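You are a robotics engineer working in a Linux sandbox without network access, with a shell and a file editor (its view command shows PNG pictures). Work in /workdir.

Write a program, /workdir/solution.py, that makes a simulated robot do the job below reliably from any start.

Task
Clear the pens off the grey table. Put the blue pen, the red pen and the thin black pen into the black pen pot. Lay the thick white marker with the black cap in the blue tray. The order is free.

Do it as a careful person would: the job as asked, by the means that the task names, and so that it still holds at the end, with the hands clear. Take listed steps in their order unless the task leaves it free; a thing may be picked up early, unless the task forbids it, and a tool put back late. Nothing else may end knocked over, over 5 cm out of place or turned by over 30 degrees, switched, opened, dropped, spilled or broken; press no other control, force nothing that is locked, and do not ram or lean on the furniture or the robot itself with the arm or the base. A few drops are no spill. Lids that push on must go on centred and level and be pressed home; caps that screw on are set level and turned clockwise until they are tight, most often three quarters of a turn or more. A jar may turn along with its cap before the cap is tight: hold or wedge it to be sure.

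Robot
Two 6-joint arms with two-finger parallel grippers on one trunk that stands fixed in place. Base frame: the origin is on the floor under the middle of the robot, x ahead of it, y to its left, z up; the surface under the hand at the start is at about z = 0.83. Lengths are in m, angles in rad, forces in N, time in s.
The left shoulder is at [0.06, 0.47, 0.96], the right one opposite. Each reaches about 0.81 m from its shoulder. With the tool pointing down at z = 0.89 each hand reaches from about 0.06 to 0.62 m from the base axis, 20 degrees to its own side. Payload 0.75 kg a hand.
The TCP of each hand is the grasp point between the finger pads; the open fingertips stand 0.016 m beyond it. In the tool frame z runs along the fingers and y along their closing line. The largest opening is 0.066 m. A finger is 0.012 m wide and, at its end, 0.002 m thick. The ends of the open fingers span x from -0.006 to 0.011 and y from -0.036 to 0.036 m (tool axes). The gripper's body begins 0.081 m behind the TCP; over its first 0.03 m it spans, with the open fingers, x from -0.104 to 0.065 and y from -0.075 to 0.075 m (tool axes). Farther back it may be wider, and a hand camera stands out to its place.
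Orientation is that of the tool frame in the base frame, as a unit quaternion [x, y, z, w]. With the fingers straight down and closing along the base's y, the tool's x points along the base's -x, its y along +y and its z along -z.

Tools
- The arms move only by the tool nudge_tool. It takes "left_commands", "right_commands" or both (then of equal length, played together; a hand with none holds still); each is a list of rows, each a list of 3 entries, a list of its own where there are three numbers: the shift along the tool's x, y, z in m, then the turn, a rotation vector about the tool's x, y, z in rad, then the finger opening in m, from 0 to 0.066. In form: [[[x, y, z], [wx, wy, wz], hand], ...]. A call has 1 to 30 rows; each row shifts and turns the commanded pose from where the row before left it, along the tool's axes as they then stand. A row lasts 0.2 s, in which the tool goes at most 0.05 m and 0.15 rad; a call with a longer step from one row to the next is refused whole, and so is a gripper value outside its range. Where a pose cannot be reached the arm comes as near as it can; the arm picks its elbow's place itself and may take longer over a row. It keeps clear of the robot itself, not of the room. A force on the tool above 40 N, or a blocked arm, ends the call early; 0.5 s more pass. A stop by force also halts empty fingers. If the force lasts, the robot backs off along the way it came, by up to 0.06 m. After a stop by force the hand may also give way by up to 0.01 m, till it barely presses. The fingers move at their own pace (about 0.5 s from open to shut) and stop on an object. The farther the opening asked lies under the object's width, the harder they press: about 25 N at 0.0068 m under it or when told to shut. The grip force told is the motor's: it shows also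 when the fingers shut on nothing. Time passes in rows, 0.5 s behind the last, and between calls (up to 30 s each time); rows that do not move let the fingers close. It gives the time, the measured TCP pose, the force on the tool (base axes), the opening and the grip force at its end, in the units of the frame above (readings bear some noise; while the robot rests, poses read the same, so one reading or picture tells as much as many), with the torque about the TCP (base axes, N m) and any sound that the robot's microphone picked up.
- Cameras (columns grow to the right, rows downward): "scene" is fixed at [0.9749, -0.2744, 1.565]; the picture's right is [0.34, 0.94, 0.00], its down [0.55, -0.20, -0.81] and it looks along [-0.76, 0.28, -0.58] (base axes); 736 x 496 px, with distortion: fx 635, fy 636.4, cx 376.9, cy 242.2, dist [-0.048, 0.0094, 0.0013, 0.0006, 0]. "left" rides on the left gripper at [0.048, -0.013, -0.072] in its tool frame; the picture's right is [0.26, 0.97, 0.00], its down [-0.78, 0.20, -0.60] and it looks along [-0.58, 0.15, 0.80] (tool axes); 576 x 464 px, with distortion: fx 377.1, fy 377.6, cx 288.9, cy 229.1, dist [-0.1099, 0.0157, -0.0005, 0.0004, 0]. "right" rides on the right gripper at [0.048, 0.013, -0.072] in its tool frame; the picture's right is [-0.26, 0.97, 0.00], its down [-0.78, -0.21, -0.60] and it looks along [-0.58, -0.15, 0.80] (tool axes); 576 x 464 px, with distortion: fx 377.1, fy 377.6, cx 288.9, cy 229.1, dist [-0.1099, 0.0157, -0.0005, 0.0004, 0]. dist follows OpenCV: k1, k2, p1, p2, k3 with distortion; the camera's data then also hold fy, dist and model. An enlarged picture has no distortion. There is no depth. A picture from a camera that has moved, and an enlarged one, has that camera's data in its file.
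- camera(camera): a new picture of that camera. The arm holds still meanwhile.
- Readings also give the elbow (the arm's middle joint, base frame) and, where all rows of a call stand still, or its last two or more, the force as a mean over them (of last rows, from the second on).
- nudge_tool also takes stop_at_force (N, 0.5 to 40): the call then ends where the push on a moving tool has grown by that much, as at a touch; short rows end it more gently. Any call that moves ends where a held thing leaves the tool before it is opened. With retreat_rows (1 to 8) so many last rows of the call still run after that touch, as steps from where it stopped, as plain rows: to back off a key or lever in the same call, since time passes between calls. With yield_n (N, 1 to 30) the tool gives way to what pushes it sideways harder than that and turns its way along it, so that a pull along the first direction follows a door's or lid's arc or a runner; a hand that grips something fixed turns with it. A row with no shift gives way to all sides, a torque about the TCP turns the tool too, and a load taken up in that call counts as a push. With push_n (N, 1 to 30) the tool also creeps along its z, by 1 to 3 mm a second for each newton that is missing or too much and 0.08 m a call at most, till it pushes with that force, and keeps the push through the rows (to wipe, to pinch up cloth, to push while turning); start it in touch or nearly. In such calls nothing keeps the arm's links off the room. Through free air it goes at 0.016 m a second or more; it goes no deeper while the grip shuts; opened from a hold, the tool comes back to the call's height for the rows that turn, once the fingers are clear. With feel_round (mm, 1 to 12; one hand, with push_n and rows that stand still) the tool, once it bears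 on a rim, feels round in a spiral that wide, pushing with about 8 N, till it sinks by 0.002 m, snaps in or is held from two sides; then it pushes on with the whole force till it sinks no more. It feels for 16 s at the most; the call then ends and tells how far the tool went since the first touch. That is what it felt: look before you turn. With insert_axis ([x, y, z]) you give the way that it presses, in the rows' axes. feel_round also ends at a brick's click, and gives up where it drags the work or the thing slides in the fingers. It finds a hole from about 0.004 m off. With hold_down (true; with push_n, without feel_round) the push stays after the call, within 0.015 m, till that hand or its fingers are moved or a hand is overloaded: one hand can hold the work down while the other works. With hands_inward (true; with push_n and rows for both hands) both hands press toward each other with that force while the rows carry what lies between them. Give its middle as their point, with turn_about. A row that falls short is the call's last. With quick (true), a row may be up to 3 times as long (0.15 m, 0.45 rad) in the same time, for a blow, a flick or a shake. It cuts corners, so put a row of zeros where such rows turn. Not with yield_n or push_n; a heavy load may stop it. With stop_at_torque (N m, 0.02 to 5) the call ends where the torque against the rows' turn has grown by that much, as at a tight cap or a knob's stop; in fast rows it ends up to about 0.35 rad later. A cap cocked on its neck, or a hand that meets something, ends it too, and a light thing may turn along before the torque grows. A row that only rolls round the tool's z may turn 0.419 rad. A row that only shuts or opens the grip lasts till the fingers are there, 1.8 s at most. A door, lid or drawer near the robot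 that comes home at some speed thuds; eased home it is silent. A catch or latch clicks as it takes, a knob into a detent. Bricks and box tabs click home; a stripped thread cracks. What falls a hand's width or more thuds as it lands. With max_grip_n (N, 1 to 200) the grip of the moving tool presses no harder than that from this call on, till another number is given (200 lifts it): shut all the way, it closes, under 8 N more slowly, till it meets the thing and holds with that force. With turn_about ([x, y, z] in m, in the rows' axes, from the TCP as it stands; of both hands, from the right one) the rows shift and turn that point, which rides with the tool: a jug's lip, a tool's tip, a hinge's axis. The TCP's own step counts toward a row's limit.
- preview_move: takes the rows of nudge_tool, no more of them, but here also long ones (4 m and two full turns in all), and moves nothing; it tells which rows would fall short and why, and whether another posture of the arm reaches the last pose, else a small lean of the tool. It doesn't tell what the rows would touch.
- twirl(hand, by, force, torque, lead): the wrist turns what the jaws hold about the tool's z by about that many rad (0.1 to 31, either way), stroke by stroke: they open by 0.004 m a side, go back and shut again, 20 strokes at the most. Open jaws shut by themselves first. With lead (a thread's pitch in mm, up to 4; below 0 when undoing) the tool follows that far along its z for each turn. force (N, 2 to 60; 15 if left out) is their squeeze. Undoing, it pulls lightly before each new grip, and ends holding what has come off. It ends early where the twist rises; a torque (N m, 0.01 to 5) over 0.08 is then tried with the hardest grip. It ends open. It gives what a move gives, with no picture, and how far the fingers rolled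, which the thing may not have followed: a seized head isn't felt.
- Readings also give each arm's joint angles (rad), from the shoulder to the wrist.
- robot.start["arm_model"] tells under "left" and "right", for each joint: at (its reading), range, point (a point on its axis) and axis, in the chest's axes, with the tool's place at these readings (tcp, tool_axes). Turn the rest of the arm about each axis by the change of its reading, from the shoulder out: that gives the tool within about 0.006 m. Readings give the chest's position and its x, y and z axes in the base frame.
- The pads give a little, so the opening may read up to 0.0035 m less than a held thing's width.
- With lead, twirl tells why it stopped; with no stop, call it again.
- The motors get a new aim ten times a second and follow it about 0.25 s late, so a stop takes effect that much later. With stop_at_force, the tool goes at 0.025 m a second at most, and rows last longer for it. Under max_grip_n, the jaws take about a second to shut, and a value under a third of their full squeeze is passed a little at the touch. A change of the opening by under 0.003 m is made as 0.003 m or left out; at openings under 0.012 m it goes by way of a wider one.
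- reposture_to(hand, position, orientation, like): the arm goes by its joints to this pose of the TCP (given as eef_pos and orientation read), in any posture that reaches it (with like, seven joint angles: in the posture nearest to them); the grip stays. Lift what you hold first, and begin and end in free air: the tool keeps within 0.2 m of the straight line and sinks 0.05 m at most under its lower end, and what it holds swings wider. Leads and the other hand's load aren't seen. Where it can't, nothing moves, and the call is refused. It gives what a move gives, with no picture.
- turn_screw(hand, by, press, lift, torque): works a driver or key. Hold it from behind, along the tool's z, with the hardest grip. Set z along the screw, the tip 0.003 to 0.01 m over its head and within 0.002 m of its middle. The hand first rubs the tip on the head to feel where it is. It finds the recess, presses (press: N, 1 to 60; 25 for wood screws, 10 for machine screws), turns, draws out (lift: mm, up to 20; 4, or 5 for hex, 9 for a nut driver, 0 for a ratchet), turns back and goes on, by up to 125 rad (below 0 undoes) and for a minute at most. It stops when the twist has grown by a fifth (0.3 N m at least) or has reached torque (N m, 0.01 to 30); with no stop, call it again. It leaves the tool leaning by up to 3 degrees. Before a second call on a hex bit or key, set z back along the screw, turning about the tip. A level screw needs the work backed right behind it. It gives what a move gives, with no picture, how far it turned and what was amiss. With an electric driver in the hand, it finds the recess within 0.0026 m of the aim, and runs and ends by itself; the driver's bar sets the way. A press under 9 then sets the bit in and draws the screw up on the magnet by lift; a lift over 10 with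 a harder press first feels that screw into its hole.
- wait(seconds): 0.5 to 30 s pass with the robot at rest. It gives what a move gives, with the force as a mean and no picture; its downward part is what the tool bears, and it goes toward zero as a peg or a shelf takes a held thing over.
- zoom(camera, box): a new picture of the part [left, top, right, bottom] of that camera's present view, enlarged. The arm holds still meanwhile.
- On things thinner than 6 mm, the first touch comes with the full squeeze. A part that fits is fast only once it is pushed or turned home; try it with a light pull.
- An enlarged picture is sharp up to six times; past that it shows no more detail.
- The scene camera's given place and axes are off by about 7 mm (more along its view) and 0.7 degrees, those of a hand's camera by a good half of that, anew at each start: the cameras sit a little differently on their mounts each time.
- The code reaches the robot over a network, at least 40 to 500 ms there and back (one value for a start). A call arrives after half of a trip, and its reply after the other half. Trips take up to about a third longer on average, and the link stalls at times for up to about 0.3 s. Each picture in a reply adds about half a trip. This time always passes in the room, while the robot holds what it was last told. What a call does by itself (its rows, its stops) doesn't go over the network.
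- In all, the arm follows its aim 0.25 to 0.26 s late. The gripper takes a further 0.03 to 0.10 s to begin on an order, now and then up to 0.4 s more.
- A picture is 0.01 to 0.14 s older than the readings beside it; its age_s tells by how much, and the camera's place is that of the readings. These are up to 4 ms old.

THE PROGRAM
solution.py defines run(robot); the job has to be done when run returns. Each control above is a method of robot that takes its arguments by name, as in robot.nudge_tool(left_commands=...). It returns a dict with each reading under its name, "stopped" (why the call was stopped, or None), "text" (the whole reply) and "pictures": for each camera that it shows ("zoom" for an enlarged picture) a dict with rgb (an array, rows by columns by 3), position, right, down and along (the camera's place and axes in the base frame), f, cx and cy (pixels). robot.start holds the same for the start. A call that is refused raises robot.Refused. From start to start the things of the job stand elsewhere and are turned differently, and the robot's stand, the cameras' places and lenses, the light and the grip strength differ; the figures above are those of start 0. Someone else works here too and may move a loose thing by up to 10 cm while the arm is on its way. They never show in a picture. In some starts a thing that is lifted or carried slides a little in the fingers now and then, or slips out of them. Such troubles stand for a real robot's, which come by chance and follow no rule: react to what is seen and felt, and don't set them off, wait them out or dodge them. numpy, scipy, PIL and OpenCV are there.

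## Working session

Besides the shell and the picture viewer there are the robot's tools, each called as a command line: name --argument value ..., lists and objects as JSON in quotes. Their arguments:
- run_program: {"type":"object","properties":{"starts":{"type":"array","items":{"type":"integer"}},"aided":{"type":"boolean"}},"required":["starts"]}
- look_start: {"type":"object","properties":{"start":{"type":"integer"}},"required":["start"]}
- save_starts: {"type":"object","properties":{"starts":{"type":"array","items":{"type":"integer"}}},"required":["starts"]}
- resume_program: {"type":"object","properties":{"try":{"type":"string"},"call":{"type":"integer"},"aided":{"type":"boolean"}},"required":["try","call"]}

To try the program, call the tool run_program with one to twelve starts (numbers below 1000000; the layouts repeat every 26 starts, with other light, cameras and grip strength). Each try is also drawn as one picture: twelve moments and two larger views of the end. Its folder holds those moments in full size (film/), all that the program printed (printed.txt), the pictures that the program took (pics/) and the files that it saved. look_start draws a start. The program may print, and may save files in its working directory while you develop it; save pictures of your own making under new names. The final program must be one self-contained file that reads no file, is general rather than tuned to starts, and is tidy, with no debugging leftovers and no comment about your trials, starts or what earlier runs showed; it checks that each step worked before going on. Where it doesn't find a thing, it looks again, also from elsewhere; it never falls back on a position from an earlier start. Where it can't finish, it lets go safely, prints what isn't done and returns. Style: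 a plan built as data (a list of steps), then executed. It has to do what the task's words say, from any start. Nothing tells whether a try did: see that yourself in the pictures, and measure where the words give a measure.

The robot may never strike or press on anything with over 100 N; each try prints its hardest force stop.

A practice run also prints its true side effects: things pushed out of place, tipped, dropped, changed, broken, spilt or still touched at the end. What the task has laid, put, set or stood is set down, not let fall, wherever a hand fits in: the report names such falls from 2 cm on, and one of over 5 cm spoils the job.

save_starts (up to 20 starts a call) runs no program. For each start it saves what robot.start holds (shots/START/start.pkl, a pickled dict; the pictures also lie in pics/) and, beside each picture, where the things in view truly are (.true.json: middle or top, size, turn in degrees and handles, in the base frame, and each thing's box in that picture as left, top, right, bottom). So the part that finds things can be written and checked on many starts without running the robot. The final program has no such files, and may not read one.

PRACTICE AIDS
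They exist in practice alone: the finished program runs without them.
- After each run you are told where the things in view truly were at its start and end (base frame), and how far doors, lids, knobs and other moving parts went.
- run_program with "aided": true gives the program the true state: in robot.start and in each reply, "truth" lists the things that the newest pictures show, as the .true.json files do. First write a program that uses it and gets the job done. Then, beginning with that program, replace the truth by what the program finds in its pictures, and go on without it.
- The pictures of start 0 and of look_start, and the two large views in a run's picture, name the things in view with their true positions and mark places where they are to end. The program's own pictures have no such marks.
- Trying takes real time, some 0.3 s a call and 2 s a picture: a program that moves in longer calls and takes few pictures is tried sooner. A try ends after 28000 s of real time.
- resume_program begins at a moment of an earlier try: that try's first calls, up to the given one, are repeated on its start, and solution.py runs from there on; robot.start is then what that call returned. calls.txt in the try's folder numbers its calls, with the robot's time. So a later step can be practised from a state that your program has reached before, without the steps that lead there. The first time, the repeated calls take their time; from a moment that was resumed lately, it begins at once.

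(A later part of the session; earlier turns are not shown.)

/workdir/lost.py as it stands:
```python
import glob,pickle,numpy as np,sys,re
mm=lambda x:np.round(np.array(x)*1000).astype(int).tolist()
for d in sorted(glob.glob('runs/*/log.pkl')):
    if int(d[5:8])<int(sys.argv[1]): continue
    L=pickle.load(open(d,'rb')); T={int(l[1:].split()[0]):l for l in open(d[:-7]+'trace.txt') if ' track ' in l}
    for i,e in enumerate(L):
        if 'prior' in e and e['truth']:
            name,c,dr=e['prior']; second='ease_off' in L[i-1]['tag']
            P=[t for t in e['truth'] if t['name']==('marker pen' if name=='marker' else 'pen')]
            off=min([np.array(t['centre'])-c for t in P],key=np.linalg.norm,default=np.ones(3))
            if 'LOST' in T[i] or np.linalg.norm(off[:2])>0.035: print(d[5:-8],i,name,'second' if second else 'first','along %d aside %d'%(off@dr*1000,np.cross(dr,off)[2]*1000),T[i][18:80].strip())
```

```bash
cd /workdir && ls && wc -l src/*.py && cat src/g_job.py
```

```text
be.py
bf.py
bf2.py
bf3.py
bp.py
bs.py
build.sh
ca.py
ce.py
ck.py
cr.py
cs.py
cs2.py
dev.py
e1.py
e2.py
ed.py
eg.py
fd.py
feas.py
gh.py
h2.py
h3.py
h4.py
h5.py
h6.py
hc.py
hs.py
ht.py
hv.py
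ins.py
kin.py
lg.py
lost.py
mk.py
mk2.py
mont.py
mv.py
ortho.py
ov.py
pe.py
pics
pv.py
rp.py
runs
sheet.py
shots
sl.py
solution.py
src
ss.py
start0
t1.py
t2.py
te.py
tk.py
tk2.py
tk3.py
tl.py
tmp
touch.py
tr.sh
vc.py
vf.py
vh.py
vt.py
vz.py
   67 src/a_base.py
   90 src/b_arm.py
  177 src/c_drive.py
  473 src/d_see.py
  190 src/e_table.py
  152 src/f_plan.py
  442 src/g_job.py
   67 src/log.py
  112 src/x_aided.py
 1770 total

# ---------------------------------------------------------------- the job

class Job:
    """The moves of the task. Each raises Trouble where its own check fails."""

    def __init__(self, robot):
        self.robot = robot
        self.arms = {side: Arm(robot, side) for side in SHOULDER}
        left, right = self.arms.values()
        left.partner, right.partner = right, left
        self.table = Table(robot, self.arms)
        self.parking = {side: choose_parking(side, self.table.scene.origin) for side in SHOULDER}
        self.held = None  # The grasp by which a stick is being held.
        self.failed_grasps = []

    # ---- getting about

    def gaps(self, arm, joints):
        """How far a posture keeps from the fixtures, the pot, the table with its low things and the other
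        arm; and how far a held pen would keep from the pot, had it swung down between the fingers."""
        balls = arm_balls(arm.side, joints, arm.opening, arm.load)
        swung = balls
        if arm.load is not None and self.held.stick.kind != MARKER:
            swung = self.held.swung_down(*forward(arm.side, joints)[:2])
        return np.array([self.table.gap(balls[:-10]), self.table.gap_to_pot(balls),
                         np.min(balls[:, 2] - balls[:, 3]) - TABLE_Z - TRAY_HEIGHT,
                         gap_between(balls, arm.partner.balls()) - 0.02, self.table.gap_to_pot(swung) + 0.015])

    def travel(self, arm, tcp, axes):
        """Go to a pose by a clear way. What is held is carried low and over the table, in case it slips."""
        start, goal = arm.posture(), inverse(arm.side, tcp, axes, slack=0.1)
        if goal is None:
            raise Trouble(f"the {arm.side} arm can't reach there")
        ways = ((0.0, way) for way in joint_ways(start, goal))
        if arm.load is not None:
            middle, safe_x = self.held.middle(), self.table.middle_x()

            def risk(way):
                places = np.array([at + turn @ middle for at, turn, _ in (forward(arm.side, joints) for joints in way)])
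                exposure = (1 + (places[1:, 2] - TABLE_Z) / 0.1) * (1 + ((places[1:, 0] - safe_x) / 0.08) ** 2)
                return exposure @ np.linalg.norm(np.diff(places, axis=0), axis=1)

            ways = sorted(((risk(way[::6] + way[-1:]), way) for way in (
                *joint_ways(start, goal), *bowed_ways(arm.side, start, goal, middle, safe_x))), key=lambda way: way[0])
        arm.swing(route(ways, lambda joints: self.gaps(arm, joints)))

    def park(self, *arms):
        for arm in arms or self.arms.values():
            place, axes = self.parking[arm.side]
            if length(arm.aim[0] - place) > 0.001:
                self.travel(arm, place, axes)

    def nearer_arm(self, point):
        """The arm on the point's side, with the other one out of its way."""
        arm = self.arms["left" if point[1] > 0 else "right"]
        self.park(arm.partner)
        return arm

    def point_camera(self, arm, point, distance, facing, hindrance=lambda balls: 0.0):
        if arm.load is not None:
            raise Trouble(f"the {arm.side} hand is not free")
        arm.opening = FULL_OPENING
        self.travel(arm, *choose_vantage(
            arm.side, point, distance, facing,
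            lambda joints: (5 * shortfall(self.gaps(arm, joints).min(), 0.035)
                            + hindrance(arm_balls(arm.side, joints, arm.opening)))))

    # ---- finding and taking

    def search(self, kind):
        """Find a stick, and the pot and the tray: by the scene camera, else by the hands' cameras.
        Returns the stick or None."""
        table = self.table
        self.park()
        last = table.sticks.get(kind)
        found = table.survey("scene").get(kind)
        spots = [np.array([table.middle_x(), y, TABLE_Z]) for y in (0.3, -0.28, 0.0)]
        spots = [spot for spot in (last and last.centre, table.pot) if spot is not None] + spots
        looks = list(product((0.0, np.pi / 2), spots))
        while looks and not (found and table.tray and table.pot is not None):
            turn, spot = looks.pop(0)
            arm = self.nearer_arm(spot)
            self.point_camera(arm, at_height(spot, TABLE_Z), 0.4, bearing(table.scene.origin - spot) + turn)
            seen = table.survey(arm.side)
            found = found or seen.get(kind)
        return found

    def look_closely(self, kind):
        """Find the stick, look at it with the hand that will take it, and return the grasp."""
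        table = self.table
        stick = self.search(kind)
        if stick is None or table.pot is None or kind == MARKER and table.tray is None:
            raise Trouble(f"the {kind.name} or its place was not found")
        grasp = choose_grasp(table, stick, self.failed_grasps)
        for _ in range(4):
            arm, focus = self.arms[grasp.side], stick.centre.copy()
            self.park(arm.partner)
            self.point_camera(arm, focus, 0.23, grasp.azimuth)
            close = table.survey(arm.side).get(kind)
            if close is None:
                table.ghosts.append(stick)
                self.failed_grasps.append(grasp)
                raise Trouble(f"the {kind.name} is not where it was seen")
            former, grasp = grasp, choose_grasp(table, close, self.failed_grasps, favoured=grasp)
            if alike(former, grasp) and length(close.centre - focus) < 0.05:
                break
            stick = close
        return grasp

    def straddle(self, arm, grasp):
        """Bring the open fingers down to the table on both sides of the stick."""
        kind, (tcp, axes) = grasp.stick.kind, grasp.pose()
        self.travel(arm, tcp - 0.09 * axes[:, 2], axes)
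        arm.line(tcp - 0.03 * axes[:, 2])
        grasp.stick = self.table.track(arm, grasp.stick, trust=1.0, least_match=0.4)
        for _ in range(3):
            tcp, axes = grasp.pose()
            tcp = tcp + (axes - arm.axes) @ PINCH
            arm.home_in(tcp + 0.016 * UP)
            arm.home_in(tcp + 0.009 * UP)
            arm.feel_down(tcp[2])
            arm.ease_off(0.0015 if kind == MARKER or grasp.room_to_edge(self.table) < 0.004 else None)
            grasp.stick = self.table.track(arm, grasp.stick, trust=4.0, least_match=0.2)
            offset = grasp.stick.centre - arm.tcp - arm.axes @ PINCH
            reach, aside = offset @ grasp.along(), offset @ np.cross(UP, grasp.along())
            if abs(aside) < grasp.opening / 2 - kind.radius - 0.002 and abs(reach - grasp.reach) < 0.014:
                grasp.reach = reach
                return
            arm.shift(0.03 * UP)
        raise Trouble(f"the fingers don't get round the {kind.name}")

    def take(self, kind):
        if self.held:
            raise Trouble(f"the {self.held.stick.kind.name} is still in the hand")
        grasp = self.look_closely(kind)
        self.failed_grasps.append(grasp)
        arm = self.arms[grasp.side]
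        self.park(arm.partner)
        arm.opening = grasp.opening
        self.straddle(arm, grasp)
        self.held, arm.load = grasp, grasp.load()
        arm.set_fingers(0.0)
        self.check_hold(least=1.2)
        arm.home_in(arm.tcp - 0.03 * arm.axes[:, 2] + 0.06 * UP)
        self.check_hold()
        self.failed_grasps.pop()
        self.table.sticks.pop(kind, None)

    def still_holding(self, least=0.7):
        """Whether the fingers stand about as far apart as the stick is thick, by least times its
        radius or more. If not, they are opened."""
        if self.held:
            radius = self.held.stick.kind.radius
            if not least * radius < self.arms[self.held.side].width < 2 * radius + 0.005:
                self.let_go(self.held.opening)
        return self.held is not None

    def check_hold(self, least=0.7):
        name = self.held.stick.kind.name
        if not self.still_holding(least):
            raise Trouble(f"the {name} is not between the fingers")

    def let_go(self, opening):
        arm = self.arms[self.held.side]
        self.held = arm.load = None
        arm.set_fingers(opening)

    def set_down(self, tcp, axes):
        """Lower the held stick until it lies at this pose of the hand, and let go of it."""
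        arm, kind = self.arms[self.held.side], self.held.stick.kind
        arm.line(tcp + 0.025 * UP, axes)
        arm.home_in(tcp + 0.011 * UP)
        arm.feel_down(tcp[2], margin=0.014)
        arm.ease_off()
        self.let_go(2 * kind.radius + 0.012)
        arm.shift(0.03 * UP)
        arm.rise(0.08)

    def deliver(self, delivery):
        """Bring the held stick to its place; begin again from above as long as it is still held."""
        grasp = self.held
        while True:
            try:
                return delivery(self.arms[grasp.side])
            except Trouble as trouble:
                grasp.setbacks += 1
                if not self.still_holding() or grasp.setbacks == 6:
                    raise
                print(f"Beginning again with the {grasp.stick.kind.name}: {trouble}.")
                self.clear_hands()

    # ---- the marker

    def lay_marker(self):
        self.take(MARKER)
        self.deliver(self.lay_in_tray)
        marker = self.search(MARKER)
        if marker is None or not self.table.in_tray(marker):
            raise Trouble("the marker does not lie in the tray")
        self.table.placed.add(MARKER)

    def lay_in_tray(self, arm):
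        table, grasp = self.table, self.held

        def pose():
            _, axes = level_axes(arm.side, table.tray, grasp.tilt)
            resting = at_height(table.tray.centre, TABLE_Z + TRAY_FLOOR + MARKER_RADIUS)
            return resting - axes @ held_point(grasp.tilt, grasp.reach), axes

        tcp, axes = pose()
        self.travel(arm, tcp + 0.15 * UP, axes)
        from_afar = fit_tray(table.view("scene"))
        table.tray = fit_tray(table.view(arm.side)) or from_afar or table.tray
        tcp, axes = pose()
        self.travel(arm, tcp + 0.045 * UP, axes)
        now = fit_tray(table.view("scene"), former=from_afar)
        if now and from_afar and length(now.centre - from_afar.centre) > 0.02:
            table.tray = now
            raise Trouble("the tray has been moved")
        self.check_hold()
        self.set_down(tcp, axes)

    # ---- the pens

    def pot_pen(self, kind):
        self.park()
        before = self.table.view("scene")
        self.take(kind)
        try:
            self.deliver(self.stand_in_pot)
        except Trouble:
            left_the_hand = self.held is None
            self.recover()
            self.table.pot = None  # It has to be seen anew.
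            if not (left_the_hand and self.landed_in_pot(kind, before)):
                raise
        self.table.placed.add(kind)

    def landed_in_pot(self, kind, before):
        """Whether something new leans in the pot since an earlier view, and the pen is nowhere else."""
        table = self.table
        now = table.view("scene")
        now.note_change(before)
        table.pot = fit_pot(now)
        if table.pot is None or leaning_pen_score(now, table.pot) < 0.5:
            return False
        table.pot_filled = True
        return self.search(kind) is None

    def watch_pot(self, observer, before):
        """Views of the pot with what has changed since before, each shifted so that the pot stands
        where it is taken to be; and the places where the views themselves show it."""
        table = self.table
        views = table.pot_views(observer.side)
        places = [fit_pot(view, table.pot) for view in views]
        shown = [entry for entry in zip(views, before, places) if entry[2] is not None]
        if not shown:
            table.survey("scene", pens=[])
            raise Trouble("the pot is not to be seen")
        misses = [length((place - table.pot)[:2]) / play
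                  for place, play in zip(places, (0.08, 0.03)) if place is not None]
        if np.mean(misses) > 1 and min(misses) > 0.3:
            table.pot = at_height(shown[-1][2], TABLE_Z)
            raise Trouble("the pot is not where it was")
        for view, earlier, place in shown:
            view.note_change(earlier)
            view.origin = view.origin + table.pot - place
        return [view for view, _, _ in shown], places

    def check_pot_stayed(self, observer, places):
        table = self.table
        now = [fit_pot(view, table.pot) for view in table.pot_views(observer.side)]
        shifts = [(new - old) * [1, 1, 0] for new, old in zip(now, places) if new is not None and old is not None]
        if shifts and min(map(length, shifts)) > 0.02:
            table.pot = table.pot + np.mean(shifts, 0)
            raise Trouble("the pot has been moved")

    def post_observer(self, arm):
        """Point the free hand's camera at the pot, from another side after repeated setbacks. It keeps
        clear of the holding hand's way down, and out of the scene camera's sight if it can."""
        table = self.table
        way_down = np.vstack([arm.balls() - [0, 0, drop, 0] for drop in (0.1, 0.2)])
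        sight = np.column_stack([np.linspace(table.pot + PEN_HOVER * UP, table.scene.origin, 30), np.full(30, 0.03)])
        facing = bearing(-arm.axes[:, 2])
        if self.held.setbacks > 1:
            facing = bearing(table.pot - SHOULDER[arm.partner.side]) + (-1) ** self.held.setbacks * 0.6
        self.point_camera(arm.partner, table.pot + 0.1 * UP, 0.4, facing,
                          lambda balls: (5 * shortfall(gap_between(balls, way_down), 0.06)
                                         + 0.7 * (gap_between(balls, sight) < 0)))
        self.robot.wait(seconds=0.5)

    def sight_tip(self, arm, views):
        """Where the views show the held pen's lower tip. The first clear view tells whether it has swung."""
        grasp = self.held
        pinch, hang = arm.tcp + arm.axes @ PINCH, grasp.reach + PEN_LENGTH / 2
        sightings = [fit_hanging_pen(view, pinch, arm.axes, grasp.slant(), hang) for view in views]
        best = next((sighting for sighting in sightings if sighting.match > 0.75), None)
        swing = max(grasp.swing + (best.swing if best else 0.0), 0.0)  # Its weight swings it one way only.
        if abs(swing - grasp.swing) > 0.2:
            grasp.swing = swing
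            arm.load = grasp.load()
            raise Trouble("the pen has swung round between the fingers")
        sightings = [sighting for sighting in sightings if sighting.match > 0.55 and abs(sighting.swing) < 0.5]
        if not sightings:
            raise Trouble("the held pen is not seen where it should hang")
        return locate_tip(arm.tcp + arm.axes @ held_point(grasp.slant(), hang), sightings)

    def stand_in_pot(self, arm):
        table, grasp, observer = self.table, self.held, arm.partner
        _, axes = upright_axes(arm.side, table.pot, grasp.slant())
        tip = held_point(grasp.slant(), grasp.reach + PEN_LENGTH / 2)
        upward = axes @ unit(PINCH - tip)
        aside = heading(2.4 * grasp.setbacks) * (0.008 if grasp.setbacks else 0.0)  # Past a pen in the way.

        def tcp_for(height):
            """The TCP that brings the tip to this height, on a way down along the pen's own lean."""
            return (at_height(table.pot, TABLE_Z + height) + aside - axes @ tip
                    + upward * [1, 1, 0] * (height - POT_HEIGHT) * 0.7)

        self.park(observer)
        self.travel(arm, tcp_for(PEN_HIGH), axes)
        self.post_observer(arm)
        before = table.pot_views(observer.side)
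        arm.home_in(tcp_for(PEN_HOVER), step=0.015)
        self.check_hold()
        views, places = self.watch_pot(observer, before)
        error = self.sight_tip(arm, views) - (arm.tcp + axes @ tip)
        lowest = at_height(error, min(error[2], 0.0))  # The tip is taken to hang as low as it may.
        arm.home_in(at_height(tcp_for(PEN_HOVER) - error, arm.tcp[2]))
        self.lower_pen(arm, lambda height: tcp_for(height) - lowest, abs(error[2]))
        self.check_pot_stayed(observer, places)
        self.check_hold()
        self.let_go(0.026)
        table.pot_filled = True
        arm.shift(0.02 * UP - 0.07 * axes[:, 2])
        arm.rise(0.05)
        self.park(arm)
        if max(leaning_pen_score(view, table.pot) for view in self.watch_pot(observer, before)[0]) < 0.5:
            raise Trouble("the pen is not seen standing in the pot")
        if self.lies_about(table.glimpse(observer.side, grasp.stick.kind)):
            raise Trouble("the pen lies beside the pot")

    def lower_pen(self, arm, tcp_for, doubt_in_height):
        """Lower the pen's tip to the pot's floor, which it may meet later by the doubt in its height."""
        pushes = []
        for height in (0.12, 0.1, 0.085, 0.07, 0.055, 0.04, 0.026, 0.014):
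            arm.home_in(tcp_for(height), step=0.012)
            pushes.append(max(arm.push, 4.0))
            if arm.push > np.median(pushes) + 6:
                break
        else:
            arm.feel_down(tcp_for(POT_FLOOR - doubt_in_height / 2)[2], margin=0.016 + doubt_in_height / 2)
        if arm.tcp[2] > tcp_for(0.035)[2]:
            raise Trouble("the pen doesn't go into the pot")
        arm.ease_off()

    # ---- keeping order

    def clear_hands(self):
        """Raise the hands, with what they hold, above all that stands on the table."""
        for arm in self.arms.values():
            balls = arm.balls()[:-10]
            lacking = TABLE_Z + 0.15 - np.min(balls[:, 2] - balls[:, 3])
            if lacking > 0:
                arm.rise(lacking + 0.01)

    def recover(self):
        """After trouble: lay what is held back where it was taken, and get the hands out of the way.
        It comes down backward from high up, so that a stick that hangs is drawn level by the table."""
        for height in (0.14, 0.1, 0.06):
            try:
                holding = self.still_holding()
                self.clear_hands()
                if holding:
                    arm, (tcp, axes) = self.arms[self.held.side], self.held.pose()
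                    self.failed_grasps.append(self.held)
                    self.park(arm.partner)
                    self.travel(arm, tcp + height * (UP + 0.25 * self.held.along()), axes)
                    self.set_down(tcp, axes)
                return self.park()
            except (Trouble, self.robot.Refused) as trouble:
                print(f"Could not clear the hands: {trouble}.")

    def lies_about(self, stick):
        """Whether a stick that was glimpsed is borne out by a look from close by, away from its place."""
        if stick is None or self.table.in_tray(stick):
            return False
        arm = self.nearer_arm(stick.centre)
        self.point_camera(arm, stick.centre, 0.28, bearing(stick.centre - SHOULDER[arm.side]))
        close = self.table.glimpse(arm.side, stick.kind)
        return close is not None and close.score > 0.5 and not self.table.in_tray(close)

    def review(self):
        """Look over the table with the hands clear, and strike off what is not in its place after all."""
        self.park()
        for kind, stick in self.table.survey("scene", PENS).items():
            if kind in self.table.placed and stick.score > 0.55 and self.lies_about(stick):
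                self.table.placed.discard(kind)
        self.park()


@dataclass
class Step:
    text: str
    kind: Kind
    action: Callable


def make_plan(job):
    """The marker first; then the pens, the nearest to the pot first, while that is still empty."""
    table = job.table

    def distance(kind):
        known = kind in table.sticks and table.pot is not None
        return length(table.sticks[kind].centre - table.pot) if known else np.inf

    return [Step("lay the marker in the blue tray", MARKER, job.lay_marker)] + [
        Step(f"put the {kind.name} into the pen pot", kind, lambda kind=kind: job.pot_pen(kind))
        for kind in sorted(PENS, key=distance)]


def run(robot):
    job = Job(robot)

    def attempt(text, action):
        try:
            action()
        except (Trouble, robot.Refused) as trouble:
            print(f"Could not {text}: {trouble}.")
            job.recover()

    attempt("look over the table", job.review)
    plan = pending = make_plan(job)
    for _ in range(6):
        for step in pending:
            attempt(step.text, step.action)
        attempt("look over the table", job.review)
        pending = [step for step in plan if step.kind not in job.table.placed]
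        if not pending:
            break
    print("Not done: " + "; ".join(step.text for step in pending) + "." if pending else "Done.")
```

```bash
cd /workdir && cat tr.sh && cat ck.py && ls tries 2>/dev/null | tail -20; ls runs 2>/dev/null | tail
```

```text
#!/bin/bash
# tr.sh RUN START from to
grep -v "text:" runs/$(printf %03d $1)_start$2/trace.txt | awk -v a=$3 -v b=$4 '{n=substr($0,2,3)+0} n>=a && n<=b' | cut -c1-175
"""summary per run dir: troubles + notable numbers"""
import sys,glob,re
for d in sorted(sum([glob.glob(f'runs/{int(r):03d}_*') for r in sys.argv[1:]],[])):
    L=open(d+'/trace.txt').read().split('\n'); out=[]
    for l in L:
        if '>>>' in l and 'Done.' not in l: out.append(l[:12]+l.split('>>>')[1][:150])
        if 'lies_about' in l and 'None' not in l and 'mark' not in l: out.append(l[:100])
    print(d[5:],L[-2][:12]); [print('    ',o) for o in out]
024_start143
024_start144
024_start147
024_start148
024_start154
024_start155
024_start156
024_start157
024_start158
024_start159
```

```bash
cd /workdir && python3 ck.py 24; python3 lost.py 24; cat src/e_table.py
```

```text
024_start143 [235 383.8] 
     [ 48  77.8]  Could not put the red pen into the pen pot: the red pen is no longer in front of the fingers.
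024_start144 [342 837.4] 
     [226 392.1]  Could not put the black pen into the pen pot: the pot is not where it was.
     [248 474.4]  Could not put the black pen into the pen pot: the black pen or its place was not found.
     [271 565.1]  Could not put the black pen into the pen pot: the black pen or its place was not found.
     [294 652.3]  Could not put the black pen into the pen pot: the black pen or its place was not found.
     [317 740.0]  Could not put the black pen into the pen pot: the black pen or its place was not found.
     [340 826.9]  Could not put the black pen into the pen pot: the black pen or its place was not found.
     [342 837.4]  Not done: put the black pen into the pen pot.
024_start147 [312 457.6] 
     [ 11  32.0]  Could not lay the marker in the blue tray: the marker is no longer in front of the fingers.
     [156 230.8]  Could not put the red pen into the pen pot: the left arm was halted: stopped in row 4 (left hand): the held thing left the tool; the commanded pose i
     [204 304.6]  Could not lay the marker in the blue tray: the marker does not lie in the tray.
024_start148 [235 327.5] 
024_start154 [236 329.9] 
     [  9  24.5]  Could not lay the marker in the blue tray: the marker is no longer in front of the fingers.
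024_start155 [223 374.4] 
024_start156 [212 400.0] 
024_start157 [222 302.2] 
024_start158 [215 352.9] 
024_start159 [234 349.3] 
     [ 52  85.7]  Could not put the red pen into the pen pot: the red pen is no longer in front of the fingers.
024_start143 48 red pen first along 56 aside 35 LOST
024_start147 11 marker first along 37 aside 61 LOST
024_start154 9 marker first along 40 aside 38 LOST
024_start159 52 red pen first along -41 aside -32 LOST

# ---------------------------------------------------------------- what is known of the table

def consensus(measures):
    """The offset that most of the measures, each (offset, play), agree on. Outliers count for little."""
    offsets, plays = map(np.array, zip(*measures))

    def weights(guess):
        return 1 / (plays ** 2 + np.sum((offsets - guess) ** 2, axis=1) / 3)

    best = max(offsets, key=lambda guess: np.log(weights(guess)).sum())
    for _ in range(8):
        best = np.average(offsets, 0, weights(best))
    return best


class Table:
    """Where the things were last seen, and the pictures that tell it."""

    def __init__(self, robot, arms):
        self.robot, self.arms = robot, arms
        self.scene = View(robot.start["pictures"]["scene"])
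        self.scene_error = np.zeros(3)
        self.from_afar = {}  # The places of the things in the scene camera's last survey.
        self.measures = {}  # The scene camera's error as each thing has shown it, with its play.
        self.mounts = {side: (np.zeros(3), 0.0) for side in arms}
        self.pot = self.tray = self.edge = None
        self.sticks = {}
        self.placed = set()
        self.pot_filled = False
        self.ghosts = []  # Sticks that a closer look did not bear out; from afar they count for less.

    def view(self, camera):
        """A new picture with the arms blocked out."""
        view = View(self.robot.camera(camera=camera)["pictures"][camera])
        if camera == "scene":
            view.origin += self.scene_error
        else:
            arm = self.arms[camera]
            if arm.width > 0.03 and self.mounts[camera][1] < 0.9:
                self.mounts[camera] = max(self.mounts[camera], camera_offset(view, arm), key=lambda fit: fit[1])
            view.origin += arm.axes @ self.mounts[camera][0]
            for side in (1, -1):
                view.hide(arm.tcp + finger_corners(arm.width, side) @ arm.axes.T, 6)
            if arm.load is not None:
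                view.hide_balls(np.column_stack([arm.tcp + arm.load[:, :3] @ arm.axes.T, arm.load[:, 3]]))
        return self.without_arms(view, but=camera)

    def without_arms(self, view, but=None):
        for arm in self.arms.values():
            if arm.side != but:
                view.hide_balls(arm_balls(arm.side, arm.joints, arm.opening))
        return view

    def pot_views(self, side):
        """Pictures of the pot and the room above it, by that hand's camera and by the scene camera."""
        views = [self.view(side)]
        room = self.pot + np.vstack([circle(8) * 0.13, circle(8) * 0.07 + UP * 0.26])
        corners = self.scene.pixels(room) - 20
        rows, columns = np.array(self.scene.colour.shape[:2]) - 40
        box = np.clip([*corners.min(0), *corners.max(0)], 0, [columns, rows] * 2).astype(int)
        if min(box[2:] - box[:2]) > 60:
            enlarged = View(self.robot.zoom(camera="scene", box=box.tolist())["pictures"]["zoom"])
            enlarged.origin += self.scene_error
            views.append(self.without_arms(enlarged))
        return views

    def survey(self, camera, pens=None):
        """Take a picture and note all that it shows. Returns the sticks seen, by kind: the marker
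        and the given pens, else those that are not yet in the pot."""
        view = self.view(camera)
        hand = self.arms[camera].tcp if camera in self.arms else None
        pot = tray = None
        if hand is None or self.pot is None or length((self.pot - hand)[:2]) < 0.25:
            pot = fit_pot(view, None if hand is None else self.pot)
        if hand is None or self.tray is None or length((self.tray.centre - hand)[:2]) < 0.25:
            tray = fit_tray(view)
        self.hide_surroundings(view, self.pot if pot is None else pot, self.find_edge(view, hand))
        seen = self.sticks_in(view, hand, [pen for pen in PENS if pen not in self.placed] if pens is None else pens)
        sure = {kind: stick for kind, stick in seen.items() if stick.score > 0.55}
        places = {"pot": pot, "tray": tray and tray.centre, **{kind: stick.centre for kind, stick in sure.items()}}
        places = {thing: place for thing, place in places.items() if place is not None}
        if hand is None:
            self.from_afar = places
        else:
            self.calibrate(places, view.origin)
        self.pot, self.tray = places.get("pot", self.pot), tray or self.tray
        self.sticks = {**seen, **self.sticks, **sure}
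        return seen

    def glimpse(self, side, kind):
        """Such a stick as a hand's camera shows it, or None. Nothing is noted."""
        view = self.view(side)
        pot = None if self.pot is None else fit_pot(view, self.pot)
        self.hide_surroundings(view, self.pot if pot is None else pot, None)
        pens = [pen for pen in PENS if pen == kind or pen not in self.placed]
        return self.sticks_in(view, self.arms[side].tcp, pens).get(kind)

    def sticks_in(self, view, hand, pens):
        """The best match for the marker and for each of these pens. What is matched is then blocked out."""
        seen = {}
        for kind in (MARKER, *pens):
            sticks = stick_candidates(view, kind, hand)
            for stick, ghost in product(sticks, self.ghosts):
                if ghost.kind == kind and ghost.lies_like(stick, 0.04) and length(stick.centre - view.origin) > 0.33:
                    stick.score -= 0.15
            best = max(sticks, key=lambda stick: stick.score, default=None)
            if best and best.score > 0.45:
                seen[kind] = best
                view.hide_balls(best.balls() + [0, 0, 0, 0.002], 1)
        return seen

    def find_edge(self, view, hand):
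        """Note the table's front edge: from the scene camera, or from a hand's that looks at a place near it."""
        focus = view.origin + view.axes[:, 2] * (TABLE_Z - view.origin[2]) / view.axes[2, 2]
        if self.edge is None:
            edge = front_edge(view, 0.15, 0.4)
        elif hand is None or focus[0] < self.edge + 0.12:
            edge = front_edge(view, self.edge - 0.04, self.edge + 0.04)
        else:
            return None
        if edge is not None:
            self.edge = np.interp(0.0 if hand is None else focus[1], edge[:, 1], edge[:, 0])
        return edge

    def hide_surroundings(self, view, pot, edge):
        """Block out the pot with what stands in it, and the dark ground in front of the table."""
        if pot is not None:
            view.hide(np.vstack([pot + circle(16) * 0.042 + UP * z for z in (0, POT_HEIGHT)]), 1)
            if self.pot_filled:
                view.hide(np.vstack([pot + circle(16) * 0.042 + UP * POT_HEIGHT,
                                     pot + circle(16) * 0.065 + UP * 0.135]), 1)
        if edge is None and self.edge is not None:
            edge = np.linspace(*([self.edge - 0.02, y, TABLE_Z] for y in SEARCH_AREA[1]), 100)
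        if edge is not None:
            view.hide(np.vstack([edge - [depth, 0, 0] for depth in np.arange(0, 0.3, 0.02)]), 2, ["black"])

    def track(self, arm, stick, trust, least_match):
        """The stick as the hand's camera shows it now, near where it was."""
        view = self.view(arm.side)
        self.hide_surroundings(view, self.pot, None)
        found = max((fit_stick(view, stick, arm.tcp, trust, blur) for blur in (1.0, 0.5, 0.2)),
                    key=lambda fit: fit.score)
        if found.score < least_match:
            raise Trouble(f"the {stick.kind.name} is no longer in front of the fingers")
        if stick.kind == BLACK_PEN:
            found = align_near_end(view, found)
        self.calibrate({stick.kind: found.centre}, view.origin)
        return found

    def calibrate(self, places, eye):
        """Learn the scene camera's error from the places where a hand's camera, at the eye, sees the same
        things. What the scene camera showed is shifted by it; its place for the pot is then the best."""
        for thing in places.keys() & self.from_afar.keys():
            measure = ((places[thing] - self.from_afar[thing] + self.scene_error) * [1, 1, 0],
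                       0.004 + 0.04 * length(places[thing] - eye))
            self.measures[thing] = min(measure, self.measures.get(thing, measure), key=lambda entry: entry[1])
        error = consensus([(np.zeros(3), 0.015), *self.measures.values()])
        for thing, place in list(self.from_afar.items()):
            place += error - self.scene_error  # In place, so that the thing that holds it moves along.
            if length(places.get(thing, place) - place) > 0.06:
                del self.from_afar[thing]  # It has been moved since.
        self.scene_error, self.pot = error, self.from_afar.get("pot", self.pot)

    def middle_x(self):
        """The middle of the table's free strip."""
        return (self.edge or 0.25) + 0.15

    def in_tray(self, stick):
        """Whether this is the marker, lying inside the tray's walls."""
        return stick.kind == MARKER and self.tray is not None and self.tray.room(stick.balls()[:, :3]) > MARKER_RADIUS

    def gap(self, balls):
        """How far the balls of a hand keep from the pot, the arms' bases and what stands behind the table."""
        back = 0.62 if self.edge is None else max(0.62, self.edge + TABLE_DEPTH - 0.02)
        gaps = [back - np.max(balls[:, 0] + balls[:, 3]), self.gap_to_pot(balls)]
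        return min(gaps + [gap_to_cylinder(balls, shoulder, 0.085, 1.02) for shoulder in SHOULDER.values()])

    def gap_to_pot(self, balls):
        if self.pot is None:
            return np.min(balls[:, 2] - balls[:, 3]) - TABLE_Z - POT_HEIGHT
        if self.pot_filled:
            return gap_to_cylinder(balls, self.pot, POT_RADIUS + 0.012, TABLE_Z + 0.135)
        return gap_to_cylinder(balls, self.pot, POT_RADIUS, TABLE_Z + POT_HEIGHT)

    def low_things(self, but):
        """Balls that cover the tray's walls and all loose sticks but one."""
        things = [stick for kind, stick in self.sticks.items() if kind not in (but, *self.placed)] + [self.tray]
        return np.vstack([thing.balls() for thing in things if thing] + [[0.0, 0.0, 0.0, 0.0]])
```

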